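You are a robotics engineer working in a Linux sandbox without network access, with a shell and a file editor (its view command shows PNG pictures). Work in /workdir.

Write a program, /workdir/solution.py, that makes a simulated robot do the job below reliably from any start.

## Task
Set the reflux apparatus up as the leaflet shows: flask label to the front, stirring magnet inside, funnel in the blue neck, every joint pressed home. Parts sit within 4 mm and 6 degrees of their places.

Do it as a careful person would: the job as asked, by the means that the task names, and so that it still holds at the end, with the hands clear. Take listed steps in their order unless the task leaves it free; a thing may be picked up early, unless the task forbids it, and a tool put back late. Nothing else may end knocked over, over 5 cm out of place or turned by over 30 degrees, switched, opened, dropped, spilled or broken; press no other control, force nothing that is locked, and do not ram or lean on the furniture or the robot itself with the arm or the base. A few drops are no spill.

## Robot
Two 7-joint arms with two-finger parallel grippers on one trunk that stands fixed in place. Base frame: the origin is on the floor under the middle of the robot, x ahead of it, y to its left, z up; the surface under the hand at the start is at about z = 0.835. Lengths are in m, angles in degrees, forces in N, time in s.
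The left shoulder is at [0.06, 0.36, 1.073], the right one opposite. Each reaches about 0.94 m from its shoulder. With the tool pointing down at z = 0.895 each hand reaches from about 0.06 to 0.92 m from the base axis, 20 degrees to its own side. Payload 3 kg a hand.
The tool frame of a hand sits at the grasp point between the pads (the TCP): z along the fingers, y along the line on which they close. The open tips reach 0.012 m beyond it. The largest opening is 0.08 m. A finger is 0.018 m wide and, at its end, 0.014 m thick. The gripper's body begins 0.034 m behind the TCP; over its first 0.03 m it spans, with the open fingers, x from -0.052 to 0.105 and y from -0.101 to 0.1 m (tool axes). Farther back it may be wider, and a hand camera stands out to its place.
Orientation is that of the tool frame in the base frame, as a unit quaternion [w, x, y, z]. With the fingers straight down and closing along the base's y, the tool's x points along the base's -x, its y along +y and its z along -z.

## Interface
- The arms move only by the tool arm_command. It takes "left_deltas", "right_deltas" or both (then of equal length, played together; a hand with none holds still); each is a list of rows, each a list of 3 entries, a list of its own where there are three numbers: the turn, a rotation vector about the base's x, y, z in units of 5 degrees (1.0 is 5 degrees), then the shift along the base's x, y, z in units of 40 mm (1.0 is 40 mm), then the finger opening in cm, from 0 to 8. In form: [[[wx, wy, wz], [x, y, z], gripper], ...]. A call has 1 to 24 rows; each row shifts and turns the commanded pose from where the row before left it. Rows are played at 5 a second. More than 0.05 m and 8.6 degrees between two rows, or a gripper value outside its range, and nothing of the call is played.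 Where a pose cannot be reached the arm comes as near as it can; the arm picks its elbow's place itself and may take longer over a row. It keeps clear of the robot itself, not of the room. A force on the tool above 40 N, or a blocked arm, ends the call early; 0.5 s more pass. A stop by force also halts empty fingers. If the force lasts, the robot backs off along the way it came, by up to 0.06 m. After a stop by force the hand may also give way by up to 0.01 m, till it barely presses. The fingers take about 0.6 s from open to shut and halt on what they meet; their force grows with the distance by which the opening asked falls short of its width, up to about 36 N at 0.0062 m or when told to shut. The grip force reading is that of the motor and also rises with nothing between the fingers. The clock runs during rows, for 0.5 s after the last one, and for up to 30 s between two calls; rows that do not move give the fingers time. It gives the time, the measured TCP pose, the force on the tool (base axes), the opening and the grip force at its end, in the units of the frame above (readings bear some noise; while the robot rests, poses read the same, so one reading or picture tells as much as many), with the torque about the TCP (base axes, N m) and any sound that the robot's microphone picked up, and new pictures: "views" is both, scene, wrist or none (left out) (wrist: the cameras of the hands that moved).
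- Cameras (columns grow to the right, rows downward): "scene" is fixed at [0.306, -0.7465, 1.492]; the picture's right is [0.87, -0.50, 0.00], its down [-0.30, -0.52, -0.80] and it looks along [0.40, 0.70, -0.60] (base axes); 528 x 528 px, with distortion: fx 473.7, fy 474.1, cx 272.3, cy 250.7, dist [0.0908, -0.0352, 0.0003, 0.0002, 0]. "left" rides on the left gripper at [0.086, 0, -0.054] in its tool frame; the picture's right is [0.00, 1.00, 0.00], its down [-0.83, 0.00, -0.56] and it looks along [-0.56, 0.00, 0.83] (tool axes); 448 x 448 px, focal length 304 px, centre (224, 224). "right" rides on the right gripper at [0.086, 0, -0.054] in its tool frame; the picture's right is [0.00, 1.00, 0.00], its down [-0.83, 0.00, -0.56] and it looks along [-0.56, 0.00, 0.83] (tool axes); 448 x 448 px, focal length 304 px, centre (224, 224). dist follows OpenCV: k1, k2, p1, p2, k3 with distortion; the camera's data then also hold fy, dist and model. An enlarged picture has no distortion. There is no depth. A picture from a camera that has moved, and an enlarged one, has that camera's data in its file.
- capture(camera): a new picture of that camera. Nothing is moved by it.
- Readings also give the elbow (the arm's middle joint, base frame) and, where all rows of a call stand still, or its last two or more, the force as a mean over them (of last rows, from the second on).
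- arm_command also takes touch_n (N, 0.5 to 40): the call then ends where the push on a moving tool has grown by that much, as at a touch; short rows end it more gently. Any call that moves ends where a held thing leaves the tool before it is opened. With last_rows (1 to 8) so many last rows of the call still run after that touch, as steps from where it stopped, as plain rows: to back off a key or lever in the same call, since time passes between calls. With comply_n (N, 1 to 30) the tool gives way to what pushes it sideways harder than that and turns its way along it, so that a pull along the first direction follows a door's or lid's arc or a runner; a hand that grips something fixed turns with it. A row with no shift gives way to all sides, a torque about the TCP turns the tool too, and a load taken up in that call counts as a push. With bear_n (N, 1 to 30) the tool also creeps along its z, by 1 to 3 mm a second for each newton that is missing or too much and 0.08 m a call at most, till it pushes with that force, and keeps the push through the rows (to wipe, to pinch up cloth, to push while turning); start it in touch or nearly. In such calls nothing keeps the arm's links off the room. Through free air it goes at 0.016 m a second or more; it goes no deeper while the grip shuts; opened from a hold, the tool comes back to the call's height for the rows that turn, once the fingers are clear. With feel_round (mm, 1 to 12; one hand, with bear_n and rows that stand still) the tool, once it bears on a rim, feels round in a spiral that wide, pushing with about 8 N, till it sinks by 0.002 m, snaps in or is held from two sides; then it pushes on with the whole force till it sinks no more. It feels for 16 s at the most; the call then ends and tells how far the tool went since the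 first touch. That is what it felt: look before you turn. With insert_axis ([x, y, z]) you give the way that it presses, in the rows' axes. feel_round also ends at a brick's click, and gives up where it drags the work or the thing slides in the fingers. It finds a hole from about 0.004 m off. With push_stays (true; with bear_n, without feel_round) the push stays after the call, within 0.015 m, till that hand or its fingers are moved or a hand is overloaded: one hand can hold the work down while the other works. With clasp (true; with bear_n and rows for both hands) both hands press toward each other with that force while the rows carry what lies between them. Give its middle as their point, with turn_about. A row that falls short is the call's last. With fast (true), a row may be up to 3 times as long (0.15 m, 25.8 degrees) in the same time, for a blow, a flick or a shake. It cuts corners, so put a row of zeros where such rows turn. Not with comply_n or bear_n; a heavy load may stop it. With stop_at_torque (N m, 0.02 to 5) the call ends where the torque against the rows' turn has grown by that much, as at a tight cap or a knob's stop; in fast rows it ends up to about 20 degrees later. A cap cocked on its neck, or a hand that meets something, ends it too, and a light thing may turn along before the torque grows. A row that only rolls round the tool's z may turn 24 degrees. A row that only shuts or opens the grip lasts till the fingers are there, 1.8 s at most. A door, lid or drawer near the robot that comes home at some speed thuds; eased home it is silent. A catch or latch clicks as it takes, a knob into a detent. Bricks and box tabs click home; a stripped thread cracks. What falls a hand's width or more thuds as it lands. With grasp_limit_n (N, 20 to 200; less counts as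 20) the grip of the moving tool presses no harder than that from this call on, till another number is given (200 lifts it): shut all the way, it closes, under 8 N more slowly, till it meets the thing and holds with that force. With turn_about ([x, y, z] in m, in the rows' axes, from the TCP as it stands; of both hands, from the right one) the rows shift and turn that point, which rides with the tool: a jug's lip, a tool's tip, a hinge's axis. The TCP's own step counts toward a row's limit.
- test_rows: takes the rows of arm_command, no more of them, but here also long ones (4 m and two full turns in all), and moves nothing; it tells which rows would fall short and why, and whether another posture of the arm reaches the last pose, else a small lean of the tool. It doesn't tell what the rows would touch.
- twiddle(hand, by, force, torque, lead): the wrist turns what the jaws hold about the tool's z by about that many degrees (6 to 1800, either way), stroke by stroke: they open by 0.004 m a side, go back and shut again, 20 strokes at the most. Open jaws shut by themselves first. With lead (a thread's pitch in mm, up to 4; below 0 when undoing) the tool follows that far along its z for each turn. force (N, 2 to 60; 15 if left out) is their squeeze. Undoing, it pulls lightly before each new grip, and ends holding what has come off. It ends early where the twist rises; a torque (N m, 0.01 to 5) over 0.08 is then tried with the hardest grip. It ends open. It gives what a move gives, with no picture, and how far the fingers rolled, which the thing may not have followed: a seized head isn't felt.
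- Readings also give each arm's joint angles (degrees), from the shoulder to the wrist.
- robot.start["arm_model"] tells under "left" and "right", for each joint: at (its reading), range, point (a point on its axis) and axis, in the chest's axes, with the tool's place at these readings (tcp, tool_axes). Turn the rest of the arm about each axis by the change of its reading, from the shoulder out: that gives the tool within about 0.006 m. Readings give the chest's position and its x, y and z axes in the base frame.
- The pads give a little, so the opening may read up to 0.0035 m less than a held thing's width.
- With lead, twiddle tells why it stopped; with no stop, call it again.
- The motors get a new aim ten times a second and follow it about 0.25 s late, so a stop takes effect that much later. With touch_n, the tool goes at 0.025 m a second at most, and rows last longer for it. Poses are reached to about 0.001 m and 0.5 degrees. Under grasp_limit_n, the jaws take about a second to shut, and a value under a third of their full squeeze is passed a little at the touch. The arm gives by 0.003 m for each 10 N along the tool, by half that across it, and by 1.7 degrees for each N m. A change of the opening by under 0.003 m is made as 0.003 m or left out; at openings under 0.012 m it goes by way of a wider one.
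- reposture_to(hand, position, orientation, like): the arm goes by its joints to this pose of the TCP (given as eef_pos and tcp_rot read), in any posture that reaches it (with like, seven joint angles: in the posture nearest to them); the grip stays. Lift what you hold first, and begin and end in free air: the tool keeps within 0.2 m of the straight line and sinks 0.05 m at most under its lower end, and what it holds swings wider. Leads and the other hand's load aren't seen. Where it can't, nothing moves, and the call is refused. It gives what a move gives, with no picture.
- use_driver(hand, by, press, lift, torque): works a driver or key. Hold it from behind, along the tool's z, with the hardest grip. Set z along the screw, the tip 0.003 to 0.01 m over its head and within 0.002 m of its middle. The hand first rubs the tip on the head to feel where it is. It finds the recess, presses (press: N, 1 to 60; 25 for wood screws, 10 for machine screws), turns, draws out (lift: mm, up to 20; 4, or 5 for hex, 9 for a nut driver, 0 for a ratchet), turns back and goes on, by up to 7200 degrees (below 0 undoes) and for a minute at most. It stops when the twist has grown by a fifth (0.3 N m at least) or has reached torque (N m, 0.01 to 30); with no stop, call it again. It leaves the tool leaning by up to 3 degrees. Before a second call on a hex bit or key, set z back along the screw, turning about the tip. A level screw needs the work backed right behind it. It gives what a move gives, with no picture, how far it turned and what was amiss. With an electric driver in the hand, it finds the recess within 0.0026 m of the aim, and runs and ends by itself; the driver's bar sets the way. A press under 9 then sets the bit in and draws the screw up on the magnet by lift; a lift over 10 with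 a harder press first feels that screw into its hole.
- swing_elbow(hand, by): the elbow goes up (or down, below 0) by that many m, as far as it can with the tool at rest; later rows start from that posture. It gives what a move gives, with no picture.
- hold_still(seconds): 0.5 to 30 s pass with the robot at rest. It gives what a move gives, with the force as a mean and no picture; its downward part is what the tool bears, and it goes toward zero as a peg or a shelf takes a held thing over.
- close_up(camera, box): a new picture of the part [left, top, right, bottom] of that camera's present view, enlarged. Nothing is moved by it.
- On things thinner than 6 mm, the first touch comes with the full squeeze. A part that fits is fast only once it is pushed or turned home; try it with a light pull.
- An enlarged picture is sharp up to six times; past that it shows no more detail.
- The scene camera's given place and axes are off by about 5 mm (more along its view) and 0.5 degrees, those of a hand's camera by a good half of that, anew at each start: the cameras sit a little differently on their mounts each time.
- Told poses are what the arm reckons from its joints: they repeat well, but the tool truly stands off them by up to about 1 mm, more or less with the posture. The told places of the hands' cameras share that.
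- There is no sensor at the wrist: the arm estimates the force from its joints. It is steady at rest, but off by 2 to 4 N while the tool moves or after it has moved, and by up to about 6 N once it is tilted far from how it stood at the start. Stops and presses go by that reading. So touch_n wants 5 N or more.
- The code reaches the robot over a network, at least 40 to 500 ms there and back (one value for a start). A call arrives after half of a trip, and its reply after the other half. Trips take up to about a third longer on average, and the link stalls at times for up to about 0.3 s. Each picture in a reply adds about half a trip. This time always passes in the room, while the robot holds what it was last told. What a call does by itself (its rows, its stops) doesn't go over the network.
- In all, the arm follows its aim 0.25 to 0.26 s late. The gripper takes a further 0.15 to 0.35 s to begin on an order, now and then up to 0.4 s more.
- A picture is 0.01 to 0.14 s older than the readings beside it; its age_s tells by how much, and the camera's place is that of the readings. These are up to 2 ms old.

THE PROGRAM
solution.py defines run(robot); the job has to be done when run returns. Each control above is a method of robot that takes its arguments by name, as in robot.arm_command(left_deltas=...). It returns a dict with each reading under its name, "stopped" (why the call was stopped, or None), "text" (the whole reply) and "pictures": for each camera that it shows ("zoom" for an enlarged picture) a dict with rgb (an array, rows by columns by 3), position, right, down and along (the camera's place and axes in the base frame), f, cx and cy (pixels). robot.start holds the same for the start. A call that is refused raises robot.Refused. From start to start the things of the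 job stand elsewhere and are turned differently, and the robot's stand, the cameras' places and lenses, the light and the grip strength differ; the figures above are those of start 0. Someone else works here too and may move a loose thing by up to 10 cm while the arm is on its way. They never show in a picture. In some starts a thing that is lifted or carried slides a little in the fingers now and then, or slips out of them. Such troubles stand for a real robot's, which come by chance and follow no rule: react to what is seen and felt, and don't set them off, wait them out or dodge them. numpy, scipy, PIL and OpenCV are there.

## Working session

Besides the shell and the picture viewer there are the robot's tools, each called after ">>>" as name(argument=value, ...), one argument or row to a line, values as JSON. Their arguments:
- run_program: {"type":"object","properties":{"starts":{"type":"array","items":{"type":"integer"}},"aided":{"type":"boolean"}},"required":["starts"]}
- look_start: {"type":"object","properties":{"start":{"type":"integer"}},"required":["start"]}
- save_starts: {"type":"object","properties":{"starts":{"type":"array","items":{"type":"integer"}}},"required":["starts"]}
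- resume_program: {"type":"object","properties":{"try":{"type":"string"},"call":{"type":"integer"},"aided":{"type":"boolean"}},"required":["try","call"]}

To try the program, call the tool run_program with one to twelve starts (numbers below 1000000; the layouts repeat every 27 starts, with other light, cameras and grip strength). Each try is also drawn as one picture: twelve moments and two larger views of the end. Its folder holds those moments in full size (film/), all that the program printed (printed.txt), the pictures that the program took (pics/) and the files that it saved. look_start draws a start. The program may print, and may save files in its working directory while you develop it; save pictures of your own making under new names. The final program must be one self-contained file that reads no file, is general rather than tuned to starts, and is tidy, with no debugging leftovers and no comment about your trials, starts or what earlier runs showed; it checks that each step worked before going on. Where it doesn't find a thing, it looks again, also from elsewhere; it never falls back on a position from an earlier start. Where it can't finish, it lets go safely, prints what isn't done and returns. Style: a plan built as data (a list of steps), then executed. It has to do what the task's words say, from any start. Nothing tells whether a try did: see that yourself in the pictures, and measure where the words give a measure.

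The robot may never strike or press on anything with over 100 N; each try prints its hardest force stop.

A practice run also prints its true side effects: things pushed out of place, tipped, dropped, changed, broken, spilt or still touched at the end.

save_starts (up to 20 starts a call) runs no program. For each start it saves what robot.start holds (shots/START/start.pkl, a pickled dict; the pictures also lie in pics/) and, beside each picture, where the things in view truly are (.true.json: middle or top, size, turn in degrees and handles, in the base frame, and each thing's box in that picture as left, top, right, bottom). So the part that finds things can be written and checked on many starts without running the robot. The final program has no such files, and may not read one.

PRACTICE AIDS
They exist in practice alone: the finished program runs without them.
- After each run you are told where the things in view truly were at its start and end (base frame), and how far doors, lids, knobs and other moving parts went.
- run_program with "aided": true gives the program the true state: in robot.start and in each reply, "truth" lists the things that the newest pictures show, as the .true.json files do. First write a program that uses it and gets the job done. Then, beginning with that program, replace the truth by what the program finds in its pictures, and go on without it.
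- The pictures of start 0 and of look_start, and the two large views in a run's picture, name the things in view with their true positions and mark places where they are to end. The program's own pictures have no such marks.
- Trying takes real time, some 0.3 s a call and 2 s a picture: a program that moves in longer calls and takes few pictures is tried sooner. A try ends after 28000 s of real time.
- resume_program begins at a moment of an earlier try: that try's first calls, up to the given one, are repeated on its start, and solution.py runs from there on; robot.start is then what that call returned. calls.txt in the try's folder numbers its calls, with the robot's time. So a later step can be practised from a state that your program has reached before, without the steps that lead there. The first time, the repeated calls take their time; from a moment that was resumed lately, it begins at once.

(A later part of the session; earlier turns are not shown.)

```bash
cd /workdir && cat tools/sm.sh tools/lg.sh; cat exp/tail.py; cat tools/ov.py; tools/sm.sh 035_start28 | tail -60 | cut -c1-190
```

```text
#!/bin/bash
# sm.sh RUN [from to]: short log
W=${W:-130} tools/lg.sh "$@" | grep -vE ' refit | gw | search | host | held | sunk | inserted | lined |HEARD'
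#!/bin/bash
# brief log: lg.sh RUN [from-call to-call]
awk -v a=${2:-0} -v b=${3:-99999} '{c=substr($1,2)+0} c>=a && c<=b' runs/$1*/log.txt | sed -E 's/^\[([0-9]+) [0-9]+s c[0-9]+\]/\1/; s/  +/ /g; s/np.float64//; s/\[ /[/g' | uniq | cut -c1-${W:-130}
import os,time,pickle,traceback
np.set_printoptions(precision=2,suppress=True,linewidth=220)
_S={'calls':0,'job':None,'pic':0,'t0':time.time()}
_LOG=open('log.txt','w');_print=print
def _log(*a):
    j=_S['job'];_print('[%d %.0fs c%.0f]'%(_S['calls'],j.rig.readings['time'] if j else 0,time.process_time()),*a,flush=True,file=_LOG)
def print(*a):
    _log('!!',*a)
    if str(a[0]).startswith('Not done'): _print(str(a[0])[:60])
def _mm(v): return (np.asarray(v)*1e3).round(1)
def _d(A,B): d,a=separation(A,B);return '%.1fmm %.1fd'%(d*1e3,a)
def _overlay(tag,views,shape,T,others=()):
    ims=[]
    for view in views[:4]:
        im=view.rgb.copy();d=np.linalg.norm(apply(T,shape.middle)-view.eye)
        for q in visible_edges(shape,T,view,max(6*d/view.f,0.0003),others)[1]: cv2.circle(im,(int((q[0]-.5)*16),int((q[1]-.5)*16)),14,(255,0,255),-1,cv2.LINE_AA,4)
        ims.append(im)
    os.makedirs('ov',exist_ok=True);cv2.imwrite('ov/%04d_%s.jpg'%(_S['calls'],tag.replace(' ','_')),np.hstack(ims)[...,::-1])
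def _wrap(cls,name,after=None,before=None):
    f=getattr(cls,name) if cls else globals()[name]
    def g(*a,**k):
        st=before(*a,**k) if before else None
        r=f(*a,**k)
        if after: after(r,st,*a,**k)
        return r
    if cls: setattr(cls,name,g)
    else: globals()[name]=g
def _call(r,st,rig,control,**k):
    _S['calls']+=1
    if r.get('stopped'): _log('  STOP',control,r['stopped'][:18]+r['stopped'][40:].replace('on the tool changed by as much as was asked','TOUCH').split('; the comma')[0][:90],{h:r[h+'_ft_force'] for h in HANDS if h+'_deltas' in k and h+'_ft_force' in r})
    if r.get('heard'): _log('  HEARD',r['heard'])
_wrap(Rig,'call',_call)
_REC=open('rec.pkl','wb')
def _mv(r,st,rig,h,*a,**k):
    if not r['stopped']: pickle.dump((_S['calls'],h,rig.aim[h],rig.tool(h),rig.joints(h),rig.force(h),np.array(rig.readings[h+'_moment']),k.get('rest',0)),_REC);_REC.flush()
_wrap(Rig,'move',_mv)
def _refit(r,st,name,T,views,world,shift):
    _log('  refit',name,'q%.2f'%r.quality,_d(T@frame(p=PARTS[name].shape.middle),r.pose@frame(p=PARTS[name].shape.middle)),_err(name,r.pose));_overlay('refit_'+name+'_%.2f'%r.quality,views,PARTS[name].shape,r.pose)
_wrap(None,'refit',_refit)
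def _fup(r,st,name,T,views,others,shift):
    if len(views)>1: _log('  host',name,'q%.2f'%r.quality,np.array(r.by_view),_mm(r.pose[:3,3]-T[:3,3]),'%.1fd'%separation(T,r.pose)[1]);_overlay('host_'+name,views,PARTS[name].shape,r.pose,others)
_wrap(None,'fit_upright',_fup)
def _fh(r,st,j,views):
    T=j.held_pose();_log('  held',j.held.name,'q%.2f'%r,'tip',_mm(T[:3,3]-st[:3,3]),'%.1fd'%separation(T,st)[1],'w%.1f'%(j.rig.width(j.held.hand)*1e3),_err(j.held.name,T));_overlay('held_'+j.held.name,views,PARTS[j.held.name].shape,T)
_wrap(Bench,'fit_held',_fh,lambda j,*a:j.held_pose())
def _part(r,st,S,name='block',region=None):
    T=r[0].pose;_log('  search',name,len(S.views),'q%.2f m%.2f'%(r[0].quality,r[1]),_mm(apply(T,PARTS[name].shape.middle)),T[:3,2],'%.0f'%heading(T[:3,0]),_err(name,T))
_wrap(Search,'part',_part);_wrap(Search,'block',_part)
def _sv(j,names,views,*a):
    pickle.dump(dict(names=names,args=a,poses={n:T for n,(s,T) in j.world.things.items()},tower=j.tower,views=[(v.rgb,v.pose,v.f,v.centre,v.tcp,v.told_axes) for v in views]),open('search_%d.pkl'%_S['calls'],'wb'))
_wrap(Bench,'search',None,_sv)
def _hd(h): return '%s tilt%.0f cost%.2f key%s open%.0f'%(h.hand,angle_between(h.tool[:3,2],-EZ),h.cost,h.key,h.opening*1e3)
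_wrap(Job,'take',None,lambda j,n,h:_log(' take',n,_hd(h)))
_wrap(Job,'put_down',None,lambda j,spot=None,*a:_log(' put_down',j.held.name,spot is not None and _mm(spot[:3,3])))
_wrap(Job,'nudge',None,lambda j,n,s:_log(' nudge',n,s.hand,'%.2f'%s.worth,len(s.tools),_d(s.tools[0],s.tools[-1])))
_wrap(Job,'drag',None,lambda j,n,s:s and _log(' drag',s.hand,'%.2f'%s.worth,_d(s.tools[0],s.tools[-1])))
_wrap(Job,'block_goal',lambda r,st,j:_log(' goal',_mm(r[0][:3,3]),r[2]))
_wrap(Job,'line_up',lambda r,st,j,n:_log(' lined',_hd(r)))
def _state(j,hand):
    if not j.held: return ''
    try: s=j.seat_for_held();T=j.held_pose()
    except KeyError: return ''
    return 'tip-seat %s %.1fd'%(_mm(T[:3,3]-s[:3,3]),separation(T,s)[1])
_wrap(Job,'press',lambda r,st,j,h,idle,n,*a:_log('  pressed',j.rig.clicks[n:],'locked',sum(j.rig.clicks),j.doubtful,_state(j,h)))
_wrap(None,'changed_share',lambda r,st,a,b:(_log('  changed %.3f'%r),cv2.imwrite('ov/%04d_drop.jpg'%_S['calls'],np.hstack([a.rgb,b.rgb])[...,::-1])))
_wrap(Job,'insert',lambda r,st,j,h:_log('  inserted',_state(j,h.hand)))
_wrap(Rig,'sink',lambda r,st,rig,h,*a:_log('  sunk',_state(_S['job'],h),'w%.1f'%(rig.width(h)*1e3)))
def _tinit(self,*a):
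    Exception.__init__(self,*a);_log('!!',type(self).__name__,str(self)[:150])
Trouble.__init__=_tinit
for _n in ('take','nudge','put_down','line_up','drag','make_room'): _wrap(Job,_n,None,lambda j,*a:_save(j,_S.get('k',0),'sub'))
def _dump(tag,j,views,**k):
    os.makedirs('dump',exist_ok=True)
    pickle.dump(dict(k,poses={n:T for n,(s,T) in j.world.things.items()},held=j.held and tuple(j.held),tools={h:j.rig.tool(h) for h in HANDS},widths={h:j.rig.width(h) for h in HANDS},truth=j.rig.readings.get('truth'),
        views=[(v.rgb,v.pose,v.f,v.centre,v.tcp,v.told_axes) for v in views]),open('dump/%04d_%s.pkl'%(_S['calls'],tag.replace(' ','_')),'wb'))
_wrap(Bench,'fit_held',None,lambda j,views:_dump('held_'+j.held.name,j,views))
_NAME={'block':'heating block','magnet':'stirring magnet','dial':'dial thermometer','flask':'three-neck flask','adaptor':'thermometer adaptor','sleeve':'rubber sleeve','thermometer':'stem thermometer','funnel':'dropping funnel','stopper':'funnel stopper','condenser':'coil condenser','drying tube':'drying tube','bung':'vented bung'}
def _err(name,T):
    t=[t for t in _S['job'].rig.readings.get('truth') or [] if t['name']==_NAME[name]]
    return 'err%s'%_mm(apply(T,PARTS[name].shape.middle*EZ if name=='flask' else PARTS[name].shape.middle)-t[0]['centre']).round().astype(int)+(' yaw%+.0f'%wrap(heading(T[:3,0])+90-t[0]['yaw']) if PARTS[name].period==360 and t[0]['tilt']<25 else '') if t else ''
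_wrap(Rig,'give_way',lambda r,st,rig,h,idle,drop,**k:_log('   gw %.1f'%(drop*1e3),_state(_S['job'],h) or _mm(rig.tool(h)[:3,3]),'dF',(rig.force(h)-idle).round(1),'F',rig.force(h).round(1),'M',np.array(rig.readings[h+'_moment']),'w%.1f'%(rig.width(h)*1e3)))
_wrap(Rig,'feel',lambda r,st,rig,h:_log('  felt',_state(_S['job'],h)))
_wrap(Job,'press_again',lambda r,st,j,n:n in j.tower and _log(' press_again',n,r))
def _save(j,k,tag='ck'):
    pickle.dump(dict(k=k,calls=_S['calls'],poses={n:T for n,(s,T) in j.world.things.items()},tower=j.tower,lost=j.lost,held=j.held and tuple(j.held),
        lenses={h:(l.turn,l.tcp) for h,l in j.rig.lenses.items()},aim=j.rig.aim,locked=sum(j.rig.clicks),doubtful=j.doubtful,site=j.site,source=j.source and tuple(j.source),jaws=j.rig.jaws,readings={a:b for a,b in j.rig.readings.items() if a!='pictures'}),open('%s_%d.pkl'%(tag,_S['calls']),'wb'))
def _attempt(j,step):
    _S['job']=j;_log('STEP',step.text);_S['k']=[s.text for s in _PLAN].index(step.text);_save(j,_S['k'])
_wrap(Job,'attempt',None,_attempt)
_PLAN=list(PLAN);_run=run
def run(robot):
    global Job,PLAN
    if 'arm_model' not in robot.start or robot.start['time']>0:
        c=pickle.load(open(open('/workdir/resume.txt').read().strip(),'rb'));robot.start={**c['readings'],**robot.start};J=Job
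        def Job(robot):
            j=J(robot);j.tower,j.lost,j.held=c['tower'],c['lost'],c['held'] and Held(*c['held']);j.rig.aim,j.rig.jaws=c['aim'],c['jaws'];j.rig.clicks=[1]*c['locked'];j.doubtful=c.get('doubtful',[]);j.site=c.get('site');j.source=c.get('source') and Hold(*c['source'])
            j.rig.lenses={h:Lens(*l) for h,l in c['lenses'].items()}
            j.world=World({n:(PARTS[n].shape if n in PARTS else FURNITURE.get(n,LEAFLET),T) for n,T in c['poses'].items()});return j
        PLAN=PLAN[c['k']:];_S['calls']=c['calls']
    try: _run(robot)
    except Exception: _log('CRASH',traceback.format_exc()[-1500:]);_print('CRASH')
    _save(_S['job'],len(_PLAN));_log('END real %.0fs open %d rss %d'%(time.time()-_S['t0'],_S['job'].open_joints(),__import__('resource').getrusage(0).ru_maxrss/1024))
import sys,glob,cv2,os,numpy as np
# ov.py [-s size] RUN:pat ...   (pat = call number, optionally followed by text)
a=sys.argv[1:];size=300
if a[0]=='-s': size=int(a[1]);a=a[2:]
if os.path.exists('/tmp/m.png'): os.remove('/tmp/m.png')
ims=[]
for x in a:
    if ':' in x: run,x=x.split(':')
    n=''.join(c for c in x if c.isdigit());t=x[len(n):]
    fs=[f for f in sorted(glob.glob(f'/workdir/runs/{run.replace("s","_start")}/ov/*{t}*')) if int(os.path.basename(f)[:4])<=int(n)]
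    f=fs[-1];im=cv2.imread(f);h=im.shape[0]
    for k in range(im.shape[1]//h):
        t=cv2.resize(im[:,k*h:(k+1)*h],(size,size),interpolation=cv2.INTER_AREA);cv2.putText(t,os.path.basename(f)[:-4],(3,12),0,0.42,(255,255,0),1);ims.append(t)
c=min(len(ims),1250//size);ims+=[ims[0]*0]*(-len(ims)%c)
cv2.imwrite('/tmp/m.png',np.vstack([np.hstack(ims[i:i+c]) for i in range(0,len(ims),c)]))
276 pressed [1] locked 1 ['flask'] 
278 press_again flask True
278 STEP dial thermometer into the block's well
278 take dial left tilt38 cost0.77 key(True, 156, 0) open47
291 !! Trouble the dial is not where it was
304 take dial left tilt33 cost0.84 key(True, 640, 0) open32
318 put_down dial [707. 340.4 854.1]
331 take dial left tilt17 cost0.24 key(False, 27, 0) open52
396 STEP stirring magnet into the flask
396 take magnet right tilt0 cost1.03 key(False, 17, 0) open30
507 changed 0.001
624 STEP adaptor into the red neck
624 take adaptor right tilt0 cost0.34 key(False, 79, 0) open41
676 pressed [1] locked 2 [] tip-seat [0.5 -0.2 -0.3] 0.2d
679 STEP sleeve onto the adaptor
679 take sleeve right tilt0 cost0.26 key(False, 46, 0) open40
729 pressed [1] locked 3 [] tip-seat [-0.1 0.1 0.4] 0.1d
732 STEP stem thermometer through the sleeve
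732 take thermometer left tilt14 cost0.03 key(False, 6, 0) open26
779 STOP arm_command stopped in row 3 (TOUCH {'left': [-0.6, -0.6, 0.9]}
787 pressed [1] locked 4 [] tip-seat [0.1 -1.1 4.1] 0.4d
790 STEP funnel into the blue neck
790 take funnel right tilt0 cost0.12 key(False, 90, (225.0)) open40
844 pressed [1] locked 5 [] tip-seat [0.6 -0.1 0.3] 0.2d
847 STEP stopper into the funnel
847 take stopper right tilt8 cost0.85 key(True, 52, 0) open33
867 put_down stopper [601.3 75.3 845.9]
877 take stopper right tilt0 cost0.86 key(True, 99, 0) open55
890 put_down stopper [601.3 75.3 845.9]
903 take stopper left tilt15 cost0.33 key(False, 118, 0) open43
973 pressed [1] locked 6 [] tip-seat [0.2 0. -0.8] 0.2d
976 STEP condenser into the middle neck
976 take condenser right tilt16 cost0.58 key(False, 117, (75.0)) open50
994 put_down condenser [626.6 -159.6 849.7]
1005 take condenser right tilt6 cost0.77 key(False, 169, (75.0)) open40
1071 pressed [1] locked 7 [] tip-seat [0.5 0. -0.5] 0.4d
1074 STEP drying tube onto the condenser
1074 take drying tube right tilt15 cost0.30 key(False, 31, 0) open44
1127 pressed [1] locked 8 [] tip-seat [0.2 -0.8 -1.5] 0.1d
1130 STEP bung into the drying tube
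1130 take bung right tilt2 cost0.18 key(False, 117, 0) open41
1165 !! NoWay the left hand finds no free way
1178 !! Trouble the drying tube is not where it was
1217 !! NoWay the left hand finds no free way
1230 !! Trouble the drying tube is not where it was
1257 !! NoWay the left hand finds no free way
1269 !! Trouble the drying tube is not where it was
1295 !! NoWay the left hand finds no free way
1307 !! Trouble the drying tube is not where it was
1334 !! NoWay the left hand finds no free way
1347 !! Trouble the drying tube is not where it was
1374 !! NoWay the left hand finds no free way
1382 !! Trouble the drying tube is not where it was
1404 !! NoWay the left hand finds no free way
1417 !! Trouble the drying tube is not where it was
1444 !! NoWay the left hand finds no free way
1457 !! Trouble the drying tube is not where it was
1457 !! Not done, because the drying tube is not where it was: bung into the drying tube; every joint pressed home
1457 put_down bung False
1543 END real 4489s open 0 rss 287
```

```bash
cd /workdir && W=170 tools/lg.sh 035_start28 1130 1235; python3 tools/ov.py -s 300 035s28:1160host 035s28:1178host; cat src/g_plan*
```

```text
1130 STEP bung into the drying tube
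1130 take bung right tilt2 cost0.18 key(False, 117, 0) open41
1141 refit bung q0.75 2.1mm 1.8d err[0 0 -1]
1144 refit bung q0.69 0.1mm 0.1d err[0 0 -1]
1146 refit bung q0.54 1.2mm 0.9d err[1 0 -1]
1165 !! NoWay the left hand finds no free way
1178 host drying tube q0.17 [0.13 0.23] [-0.6 0. -2.2] 0.0d
1178 !! Trouble the drying tube is not where it was
1202 search block 2 q0.77 m0.77 [644.1 -46.8 863.9] [0. 0. 1.] 180 err[1 1 0] yaw-1
1217 !! NoWay the left hand finds no free way
1230 host drying tube q0.16 [0.13 0.21] [-1.6 -0.5 -2.3] 0.0d
1230 !! Trouble the drying tube is not where it was


# ---------------------------------------------------------------- planning

SLIM, WIDE = 8 * MM, 20 * MM
HOVER = 0.07
RIM_OPENING = 0.045
TRUNK = {"trunk": (Shape().box((-200, -200, 0), (200, 200, 1600), NOTHING), np.eye(4))}

# One way to hold a part at a pose. key is the same for grasps that the part's symmetry makes alike;
# away leads from the tool's pose to where the open hand comes from, and rise to where the part is free.
Hold = collections.namedtuple("Hold", "cost hand key grasp width opening tool q away rise")
Grasps = collections.namedtuple("Grasps", "frames widths costs keys")
Stroke = collections.namedtuple("Stroke", "worth hand tools q")


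def round_grasps(name, grips, pitches):
    """For each grasp across a part's axis: the tool's frame at a point of the part, that point, the width and a cost.

    A thin stem may also be pinched askew; it turns as the pads close.
    """
    for (point, radius), pitch, flip, skew in itertools.product(grips, pitches, (0, 180), (0, 20, -20, 40, -40)):
        lever = np.linalg.norm(point - PARTS[name].shape.middle) * (name != "thermometer")
        if (pitch or not flip) and (skew == 0 or radius < 3 * MM):
            yield (frame(turn(EX, skew) @ turn(EY, pitch) @ DOWN @ turn(EZ, flip)), point,
                   2 * radius + 28 * MM * np.tan(np.radians(abs(skew))),
                   2.0 * lever + 0.3 * (np.hypot(*point[:2]) > 0) + 0.002 * pitch + 0.01 * abs(skew))


def end_grasps(name):
    """The same for the grasps from end to end of a short part, and of the dial's head by its faces."""
    part = PARTS[name]
    low, high = (82 * MM, 94 * MM) if name == "dial" else np.array(part.shape.bounds)[:, 2]
    for flip, aside, pitch in itertools.product((90, -90), (0, 3.5, -3.5, 6, -6), part.lying) if high - low < 0.06 else ():
        offset = frame(p=np.multiply((aside, 0, -12 * (name == "dial")), MM))
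        yield (frame(turn(EY, pitch) @ DOWN @ turn(EZ, flip)) @ offset, (low + high) / 2 * EZ,
               high - low + 0.25 * abs(90 - pitch) * MM, 0.5 + 0.06 * abs(aside))


@functools.cache
def grasps_of(name, spare=False):
    """The tool frames, in a part's own axes, in which the pads hold it and nothing else of the hand touches it.

    The spare ones are for moving a part that is hard to get at; it cannot be put in its place with them.
    """
    part, rows, rolls = PARTS[name], [], np.arange(0.0, 360, 7.5 if spare else 15)
    if spare:
        kinds = [*round_grasps(name, part.grips, (120, 135)), *round_grasps(name, part.spare, range(50, 131, 20)),
                 *end_grasps(name)]
    else:
        kinds = round_grasps(name, part.grips, range(60, 121, 15) if name == "magnet" else range(0, 106, 15))
    for kind, ((tool, point, width, cost), depth) in enumerate(itertools.product(kinds, (0, 3.5, 6.5))):
        if depth == 0 or (depth < 6 or not spare) and (width < 0.028 or name == "dial"):
            rows += [(frame(turn(EZ, roll), point) @ backed(tool, PAD + depth * MM), width,
                      cost + (0.04 if width > 0.008 else 0.1) * depth, (spare, kind, roll if part.period == 360 else 0))
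                     for roll in rolls]
    frames, widths, costs, keys = zip(*rows)
    frames, widths, costs = np.array(frames), np.array(widths), np.array(costs)
    fits = np.flatnonzero(World().plus(name, np.eye(4)).hand_gap(frames, widths + 3 * MM, MM) > 0.4 * MM)
    return Grasps(frames[fits], widths[fits], costs[fits], [keys[k] for k in fits])


def squeezed(grasp):
    """The grasp that comes about when the closing pads have turned the part's axis into their plane."""
    closing = grasp[:3, 1]
    if abs(closing[2]) > 0.9:
        return grasp
    level = unit(closing * (1, 1, 0))
    R = turn(np.cross(closing, level) + 1e-12, angle_between(closing, level))
    return turned_about(grasp, R, apply(grasp, 1.5 * PAD * EZ))


def upright_roll(name, T):
    """A pose of a part that may be held at any roll, rolled so that its x axis points upward."""
    return T if PARTS[name].period == 360 else frame(axes_from(T[:3, 2], EZ), T[:3, 3])


def resting_turns(name, T):
    """The orientations, but for their heading, in which a part that is at a pose may be left on the counter."""
    lying = axes_from(turn(EY, PARTS[name].lying[-1]) @ EZ, EZ)
    roll = angle_about(T[:3, 2], axes_from(T[:3, 2], EZ)[:, 0], T[:3, 0])
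    if name in ("funnel", "condenser"):
        rolls = [np.sign(roll) * np.clip(abs(roll), 75, 105)] if abs(T[2, 2]) < 0.35 else [90, -90]
    else:
        rolls = [{"stopper": 22.5, "flask": roll}.get(name, 0)]
    return np.array([*(lying @ turn(EZ, rolls)), *[np.eye(3)] * (name in ("flask", "sleeve"))])


def carried(name, before, after):
    """The least motion that takes a part from one pose to another that looks the same as the second."""
    if PARTS[name].period == 360:
        return after @ inverse(before)
    middle = PARTS[name].shape.middle * EZ
    R = turn(np.cross(before[:3, 2], after[:3, 2]) + 1e-12, angle_between(before[:3, 2], after[:3, 2]))
    return frame(R, apply(after, middle) - R @ apply(before, middle))


def corners(tools):
    """Of a series of poses, the first, the last and those at which the way changes."""
    steps = inverse(tools[:-1]) @ tools[1:]
    return tools[np.r_[True, abs(steps[1:] - steps[:-1]).max((1, 2)) > 0.005, True]]


def chosen(grasps, keys):
    picked = [k for k, key in enumerate(grasps.keys) if key in keys]
    return Grasps(*(column[picked] for column in grasps[:3]), [grasps.keys[k] for k in picked])


def only(grasp, width):
    return Grasps(grasp[None], np.array([width]), np.zeros(1), [None])


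def as_held(name, grasp, width):
    """A grasp that the hand has; all round the part's axis, unless the part has a front."""
    frames = frame(turn(EZ, np.arange(0, 360, 360 if PARTS[name].period == 360 else 10))) @ grasp
    return Grasps(frames, np.full(len(frames), width), np.zeros(len(frames)), [None] * len(frames))


def cheapest_first(holds, surcharges):
    return sorted((hold._replace(cost=hold.cost + extra) for hold, extra in zip(holds, surcharges)), key=lambda hold: hold.cost)


def best_pair(first, second):
    """The cheapest two holds, one of each list, that are the same grasp of the same hand."""
    best = {(hold.hand, hold.key): hold for hold in reversed(second)}
    pairs = [(hold, best[hold.hand, hold.key]) for hold in first if (hold.hand, hold.key) in best]
    return min(pairs, key=lambda pair: pair[0].cost + pair[1].cost, default=None)


class Planner:
    """Grasps, viewpoints and routes that keep the arms clear of what is known."""

    def __init__(self, arms):
        self.arms = arms
        self.rng = np.random.default_rng(2)

    def arm_gap(self, hand, q, world):
        centres, radii = self.arms[hand].balls(q)
        return world.clearance(centres, radii, 0.04)

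    def postures(self, hand, world, tools, offsets=(), least=8 * MM):
        """The easiest posture for each pose from which the tool can also move by each offset, and its cost."""
        arm = self.arms[hand]
        q, cost = arm.postures(tools, 4)
        for offset in (None, *offsets):
            n, k = np.nonzero(np.isfinite(cost))
            there, strain = q[n, k], 0
            if offset is not None:
                there, strain = arm.follow(there, shifted(tools[n], np.broadcast_to(offset, (len(tools), 3))[n]))
            gap = self.arm_gap(hand, there, world)
            cost[n, k] += np.where(gap > least, 0.4 * strain + 0.3 * ramp(gap, 0.04, 0.008), np.inf)
        best = cost.argmin(1)
        return q[np.arange(len(q)), best], cost.min(1)

    def holds(self, name, T, grasps, world, rise, hands=HANDS, least=1.2 * MM):
        """The ways to hold a part at a pose and to raise it from there, the cheapest first."""
        world = world.without(name)
        above, tools = world.without("counter"), T @ grasps.frames
        k = np.flatnonzero((tools[:, 2, 2] < 0.3) & (tools[:, 2, 3] > TABLE) & ((tools @ MOUNT)[:, 2, 3] > TABLE + 0.03))
        low = np.zeros(len(tools))
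        low[k] = world.only("counter").hand_gap(tools[k], grasps.widths[k] + WIDE, 4 * MM)
        k = k[low[k] > least]
        gap = np.full(len(k), 0.012)
        for height in np.linspace(0, rise, 2 + int(rise / 0.035)):
            gap = np.minimum(gap, above.hand_gap(shifted(tools[k], height * EZ), grasps.widths[k] + SLIM, 0.012))
            k, gap = k[gap > least], gap[gap > least]
        away, opening = np.zeros((len(k), 3)), np.zeros(len(k))
        for (margin, room), upward in itertools.product(((WIDE, 3 * MM), (SLIM, least)), (False, True)):
            todo = np.flatnonzero(opening == 0)
            way = HOVER * (np.tile(EZ, (len(k), 1)) if upward else -tools[k, :3, 2])
            for share in (0, 0.15, 0.3, 0.65, 1):
                poses, openings = shifted(tools[k[todo]], share * way[todo]), grasps.widths[k[todo]] + margin
                free = above.hand_gap(poses, openings, 4 * MM) > np.minimum(gap[todo], room) - 0.1 * MM
                free[free] = World().plus(name, T).hand_gap(poses[free], openings[free], MM) > least - MM
                todo = todo[free]
            away[todo], opening[todo] = way[todo], grasps.widths[k[todo]] + margin
        k, gap, away, opening = (column[opening > 0] for column in (k, gap, away, opening))
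        base = (grasps.costs[k] + 0.8 * ramp(gap, 0.012, 0.001) ** 2 + 0.4 * ramp(low[k], 3.5 * MM, MM)
                + 0.15 * (opening < grasps.widths[k] + WIDE))
        holds = []
        for hand in hands if len(k) else ():
            q, cost = self.postures(hand, world, tools[k], (away, rise * EZ), 5 * MM + 3 * least)
            holds += [Hold(base[i] + 0.6 * cost[i], hand, grasps.keys[k[i]], grasps.frames[k[i]], grasps.widths[k[i]],
                           opening[i], tools[k[i]], q[i], away[i], rise) for i in np.flatnonzero(np.isfinite(cost))]
        return sorted(holds, key=lambda hold: hold.cost)

    def picks(self, name, T, world, grasps=None):
        """The ways to pick a part up from a pose; those cost more in which the hand's camera does not see it."""
        T = upright_roll(name, T)
        foot = apply(T, PARTS[name].shape.skin(0.008))[:, 2].min()
        rise = 0.035 + max(TABLE + 0.05 - foot, 0) * (0.4 if abs(T[2, 2]) < 0.7 else 1)
        holds = self.holds(name, T, grasps or grasps_of(name), world, rise)
        eyes = np.reshape([(hold.tool @ MOUNT)[:3, 3] + share * hold.away for hold in holds for share in (0, 1)], (-1, 3))
        blind = hidden(screens_for(name, world), apply(T, PARTS[name].shape.middle), eyes).reshape(-1, 2) @ (0.25, 0.5)
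        return cheapest_first(holds, blind)

    def any_free(self, holds, world):
        """Whether one of the better holds keeps well clear of these things."""
        holds = [hold for hold in holds if hold.cost < holds[0].cost + 0.8][:30]
        tools, aways, openings = (np.array([getattr(hold, key) for hold in holds]) for key in ("tool", "away", "opening"))
        gaps = np.minimum(world.hand_gap(tools, openings, 0.008), world.hand_gap(shifted(tools, aways), openings, 0.008))
        return any(gap > 6 * MM and self.arm_gap(hold.hand, hold.q, world) > 0.02 for gap, hold in zip(gaps, holds))

    def stroke(self, series, world, opening):
        """Of several series of tool poses, the part of one that a hand can best follow from its start."""
        best = None
        for tools, worth in series:
            clear = world.hand_gap(np.r_[[backed(tools[0], HOVER), backed(tools[0], HOVER / 2)], tools], opening, 4 * MM)
            tools = tools[:max(0, np.r_[clear > 2 * MM, False].argmin() - 2)]
            for hand in HANDS if len(tools) > 1 else ():
                (q,), (cost,) = self.postures(hand, world, tools[:1], [-HOVER * tools[0, :3, 2]])
                there = q
                for count, tool in enumerate(tools[1:] if np.isfinite(cost) else (), 2):
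                    there, strain = self.arms[hand].follow(there, tool)
                    if strain > 0.8 or self.arm_gap(hand, there, world) < 8 * MM:
                        break
                    cost = max(cost, strain)
                    if best is None or worth[count - 1] - 0.3 * cost > best.worth:
                        best = Stroke(worth[count - 1] - 0.3 * cost, hand, tools[:count], q)
        return best

    def slides(self, name, T, world):
        """Ways to slide a lying part along its axis and to turn it that end where there is room to take it.

        Each is a series of level frames at the part's thickest place; the shortest come first.
        """
        part, others = PARTS[name], world.without(name, "counter")
        point, radius = max(part.grips, key=lambda grip: (grip[1], -np.linalg.norm(grip[0] - part.shape.middle)))
        start = frame(turn(EZ, heading(T[:3, 2])), apply(T, point))
        skin = part.shape.skin(0.006)
        body = apply(inverse(start) @ T, skin[::1 + len(skin) // 150])
        least = min(others.clearance(apply(start, body)) - 1.5 * MM, 0.0)
        steps = np.array([frame(p=0.01 * EX), frame(p=-0.01 * EX), frame(turn(EZ, 15)), frame(turn(EZ, -15))])
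        takes = frame(turn(EZ, [0, 180]) @ DOWN, 7 * MM * EZ)
        paths, seen = [[start]], set()
        for _ in range(26):
            ends = (np.array([path[-1] for path in paths])[:, None] @ steps).reshape(-1, 4, 4)
            fresh = []
            for k, end in enumerate(ends):
                cell = (*np.rint((end[:2, 3] - start[:2, 3]) / 0.009), round(heading(end[:3, 0] @ start[:3, :3]) / 15) % 24)
                if cell not in seen and on_counter(world, end[:3, 3], min(0.04, edge_gap(world, start[:3, 3]) - MM)):
                    seen.add(cell)
                    fresh.append(k)
            fresh = np.array(fresh, int)
            fresh = fresh[others.clearance(apply(ends[fresh], body), cap=2 * MM) > least]
            if len(fresh) == 0:
                return
            paths = [paths[k // 4] + [ends[k]] for k in fresh]
            room = others.hand_gap((ends[fresh, None] @ takes).reshape(-1, 4, 4), 2 * radius + WIDE, 6 * MM)
            roomy = (room.reshape(-1, 2).max(1) > 5 * MM) & (ends[fresh, 0, 3] < 0.82)
            yield from (shifted(np.array(path), (TABLE + 2 * radius - start[2, 3]) * EZ)
                        for path, fine in zip(paths, roomy) if fine)

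    def nudge(self, name, T, world):
        """A stroke of the shut fingertips, pressed on a lying part, that brings it toward a roomier place."""
        best, spins = None, turn(EZ, [90, -90, 60, -60, 120, -120, 30, -30, 150, -150, 0, 180]) @ DOWN
        paths = (path for path in itertools.islice(self.slides(name, T, world), 0, 150, 3)
                 if self.picks(name, path[-1] @ inverse(path[0]) @ T, world))
        paths = list(itertools.islice(paths, 8))
        asides = frame(p=np.vstack([np.zeros(3), turn(EZ, np.arange(0, 360, 45)) @ EX * 3.5 * MM]))
        for lean, path in itertools.product((0, 12, 24), paths):
            path = path @ asides[world.without(name, "counter").clearance((path[0] @ asides)[:, None, :3, 3], cap=0.014).argmax()]
            worth = np.linspace(0, 1, len(path)) + (np.arange(len(path)) == len(path) - 1) - 0.01 * lean
            series = [(backed(frame(turn(EY, -lean) @ path[:, :3, :3] @ spin, path[:, :3, 3]), TIP), worth - 0.03 * (k // 2))
                      for k, spin in enumerate(spins)]
            stroke = self.stroke(series, world.without(name), 0)
            if stroke and (best is None or stroke.worth > best.worth):
                best = stroke
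            if best and best.worth > 1.2:
                break
        return best

    def haul(self, start, goal, world):
        """A stroke that takes the block by its rim toward a pose; where it is far, the hand leans forward."""
        def left(T):
            return np.dot(separation(T, goal), (10, 1 / 60))
        others, ways, best = world.without("block"), [], None
        skin = PARTS["block"].shape.skin(0.012)
        for end in (goal, frame(start[:3, :3], goal[:3, 3]), blend(frame(start[:3, :3], goal[:3, 3]), goal, 0.3)):
            poses = np.array([blend(start, end, share) for share in np.linspace(0, 1, 2 + int(8 * left(start)))])
            gaps = others.without("counter").clearance(apply(poses, skin))
            ways.append(poses[:np.r_[gaps > min(gaps[0] - 2 * MM, 2 * MM), False].argmin()])
        for lean, step in ((0, 90), (15, 30), (28, 30), (40, 30)):
            tools = start @ frame(turn(EZ, np.arange(0, 360, step)))[:, None] @ frame(turn(EZ, [90, -90]) @ DOWN, (0.056, 0, 0.033))
            rims = inverse(start) @ frame(turn(EY, -lean) @ tools[..., :3, :3], tools[..., :3, 3]).reshape(-1, 4, 4)
            rims = rims[World().plus("block", np.eye(4)).hand_gap(rims, RIM_OPENING) > 1.5 * MM]
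            stroke = self.stroke([(poses @ rim, [left(start) - left(T) + (left(T) < 0.01) for T in poses])
                                  for poses in ways for rim in rims], others, RIM_OPENING)
            if stroke and stroke.worth > (best.worth if best else 0):
                best = stroke
            if best and best.worth > 0.3:
                break
        return best

    def spots(self, name, T, world, hands):
        """Poses in which to put a part down on the counter with room around it, the handiest first."""
        part, room = PARTS[name], world.pose("racks")[:3, 3]
        turns = (turn(EZ, np.arange(0, 360, 30))[:, None] @ resting_turns(name, T)).reshape(-1, 3, 3)
        skin = part.shape.skin(0.008)
        heights = room[2] - (turns @ part.shape.skin(0.003).T)[:, 2].min(1)
        places = room[:2] + grid(-0.04, 0.33, -0.17, 0.7, 0.025)
        reach = np.min([np.linalg.norm(places - self.arms[hand].shoulder[:2], axis=1) for hand in hands], 0)
        others = world.without(name, "counter")
        free = others.clearance(np.c_[places, np.full(len(places), TABLE + 0.012)][:, None], cap=0.05) > 0.025
        places, reach = places[free & (reach < 0.87)], reach[free & (reach < 0.87)]
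        origins = np.c_[-(turns @ (part.shape.middle * EZ))[:, :2], heights]
        poses = frame(turns, np.c_[places, np.zeros(len(places))][:, None] + origins).reshape(-1, 4, 4)
        points = apply(poses, skin[::1 + len(skin) // 120])
        gap = others.clearance(points, cap=0.06)
        inside = edge_gap(world, points).min(1)
        middles = apply(poses, part.shape.middle)
        cost = (ramp(gap, 0.06, 0.012) + ramp(inside, 0.06, 0.02) + 1.5 * ramp(reach, 0.68, 0.87).repeat(len(turns))
                + 0.1 * self.rng.random(len(poses)))
        uses, picked = collections.Counter(), []
        for k in np.argsort(cost):
            if gap[k] > 0.012 and inside[k] > 0.02 and uses[k % len(turns)] < 6 and all(
                    np.linalg.norm(middles[k] - middles[j]) > 0.06 for j in picked if (j - k) % len(turns) == 0):
                uses[k % len(turns)] += 1
                picked.append(k)
        return [(poses[k], cost[k]) for k in picked]

    def relay(self, name, T, picks, seats, world, future, zones):
        """A hold and a spot to put the part down at, from where it can best go on to one of the seats in the future."""
        def alike(holds):
            return chosen(grasps_of(name, holds[0].key[0]), {hold.key for hold in holds})
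        best, found = (np.inf, None, None), 0
        hands = {hold.hand for hold in picks}
        for pose, cost in self.spots(name, T, world.joined(zones), hands) if picks else ():
            if cost > best[0] or found >= 5:
                break
            first = best_pair(picks, self.holds(name, shifted(pose, 1.5 * MM * EZ), alike(picks), world, 0.05, hands))
            if first:
                second = seats and best_pair(self.picks(name, pose, future, alike(seats)), seats)
                found += bool(second)
                cost += sum(hold.cost for hold in (*first, *(second or ())))
                if not second:
                    cost += 8 + min([12, *(hold.cost for hold in self.picks(name, pose, future))])
                best = min(best, (cost, first[0], pose), key=lambda option: option[0])
        return best

    def viewpoints(self, hand, points, world, screens, distances, elevations):
        """Tool poses from which the hand's camera sees the points: costs, bearings, poses and postures."""
        target, cameras, bearings, costs = np.mean(points, 0), [], [], []
        for bearing, elevation in itertools.product(range(0, 360, 15), elevations):
            R = turn(EZ, bearing) @ turn(EY, elevation) @ axes_from(EX, -EY)
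            eye = target - distances[0] * R[:, 2]
            unseen = np.mean(first_hits(screens, eye, unit(points - eye)) < np.linalg.norm(points - eye, axis=1) - 4 * MM)
            behind = target + R[:, 2] * (target[2] - TABLE) / -R[2, 2]
            glare = elevation < 10 or not on_counter(world, behind) or np.min(first_hits(
                [world.things[name] for name in ("leaflet", "balance", "racks")], target, R[None, :, 2])) < 9
            if unseen < 0.5:
                for distance, roll in itertools.product(distances, (0, 45, -45, 90, -90, 135, -135, 180)):
                    cameras.append(frame(R @ turn(EZ, roll), target - distance * R[:, 2]))
                    bearings.append(bearing)
                    costs.append(4 * unseen + 0.5 * glare + 2 * (distance - distances[0]))
        tools = np.reshape(cameras, (-1, 4, 4)) @ inverse(MOUNT)
        gap = world.joined(TRUNK).hand_gap(tools, 0.08)
        k = np.flatnonzero(gap > 0.018)
        q, strain = self.postures(hand, world, tools[k])
        fine = np.isfinite(strain)
        return (np.array(costs)[k] + strain)[fine], np.array(bearings)[k][fine], tools[k][fine], q[fine]

    def view_sets(self, hand, q_now, points, world, screens, pointer, barred):
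        """Pairs of viewpoints that look from well apart, the best first.

        pointer: None, or one more point that each of them should see, with the things that may hide it;
        barred: a list, which may grow meanwhile, of postures to which there is no way.
        """
        costs, bearings, tools, q = self.viewpoints(hand, points, world, screens, (0.24, 0.31), (5, 20, 35, 50))
        if pointer and len(tools):
            costs = costs + 0.8 * hidden(pointer[1], pointer[0], (tools @ MOUNT)[:, :3, 3])
        k = np.argsort(costs + 0.002 * abs(q - q_now).max(1))[:400]
        costs, bearings, tools, q = costs[k], bearings[k], tools[k], q[k]
        apart = abs(np.sin(np.radians(bearings[:, None] - bearings)))
        total = (costs[:, None] + costs + 2.5 * (1 - apart) + 0.004 * abs(q[:, None] - q).max(2)
                 + 0.002 * abs(q - q_now).max(1)[:, None] + np.where(apart < 0.45, np.inf, 0))
        for _ in range(12):
            for posture in barred:
                near = abs(q - posture).max(1) < 35
                total[near], total[:, near] = np.inf, np.inf
            if not np.isfinite(total).any():
                return
            i, j = np.unravel_index(total.argmin(), total.shape)
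            yield [(tools[i], q[i]), (tools[j], q[j])]
            total[np.ix_(abs(q - q[i]).max(1) < 40, abs(q - q[j]).max(1) < 40)] = np.inf

    def route(self, hand, start, goal, world, opening, load=None):
        """Postures that lead from one posture to another, with the load (points in tool axes) kept low."""
        arm = self.arms[hand]
        point = np.zeros(3) if load is None else load.mean(0)
        ends = apply(arm.pose(np.array([start, goal])), point)
        s = np.linspace(0, 1, int(np.clip(abs(goal - start).max() / 4 + np.linalg.norm(ends[1] - ends[0]) / 0.02, 8, 70)))
        arch = np.minimum(np.sin(np.pi * s) * 1.8, 1)[:, None]
        eased = (s * s * (3 - 2 * s))[:, None]

        def gaps(q):
            tools = arm.pose(q)
            gap = np.minimum(world.hand_gap(tools, opening), self.arm_gap(hand, q, world.without("trunk")))
            return gap if load is None else np.minimum(gap, world.clearance(apply(tools, load), cap=0.02))

        first, last = gaps(np.array([start, goal])) - 2.5 * MM
        if last < -4 * MM:
            return None
        brink = min(edge_gap(world, ends).min(), 0.03) - 5 * MM if load is not None else -np.inf
        best = (-np.inf, None)
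        bulges = [(0, 0, lift) for lift in (0, 0.03, 0.06, 0.1)]
        bulges += [(-back, side, lift) for lift in (0, 0.05, 0.1, 0.16, 0.24) for back in (0, 0.08, 0.16)
                   for side in (0, 0.08 * SIDE[hand], -0.08 * SIDE[hand]) if back or side or lift > 0.1]
        for k, bulge in enumerate(bulges + list(self.rng.uniform((-0.25, -0.2, 0), (0.05, 0.2, 0.3), (80, 3)))):
            swing = self.rng.standard_normal(7) * (0, 0, 20, 0, 35, 25, 35) * (k >= len(bulges))
            share = eased if k else s[:, None]
            q = start + (goal - start) * share + np.sin(np.pi * s)[:, None] * swing
            q = arm.nudge(q, point, ends[0] + (ends[1] - ends[0]) * share + arch * bulge)
            q[0], q[-1] = start, goal
            track = apply(arm.pose(q), point)
            if abs(np.diff(q, axis=0)).max() > 20 or (k < 60 and edge_gap(world, track).min() < brink):
                continue
            run = np.r_[0, np.cumsum(np.linalg.norm(np.diff(track, axis=0), axis=1))]
            need = np.minimum(0.017, np.minimum(first + 0.15 * run, last + 0.15 * (run[-1] - run)))
            spare = (gaps(q) - need).min()
            if spare >= 0:
                return q
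            best = max(best, (spare, q), key=lambda option: option[0])
        return best[1] if best[0] > -6 * MM else None


def first_hits(things, eye, rays):
    """The distance along each ray to the first of the placed shapes."""
    return np.min([shape.cast(apply(inverse(T), eye), rays @ T[:3, :3])[0] for shape, T in things]
                  + [np.full(len(rays), 9.0)], 0)


def hidden(things, point, eyes):
    """Whether one of the placed shapes lies between a point and each of the eyes."""
    return first_hits(things, point, unit(eyes - point)) < np.linalg.norm(eyes - point, axis=1)


def edge_gap(world, point):
    """How far a point lies within the counter's edges."""
    x, y = np.moveaxis(point[..., :2] - world.pose("racks")[:2, 3], -1, 0)
    return np.min([x - COUNTER_FRONT, 0.5 - x, y - COUNTER_END, 1.2 - y], 0)


def on_counter(world, point, margin=0.0):
    return edge_gap(world, point) > margin
```

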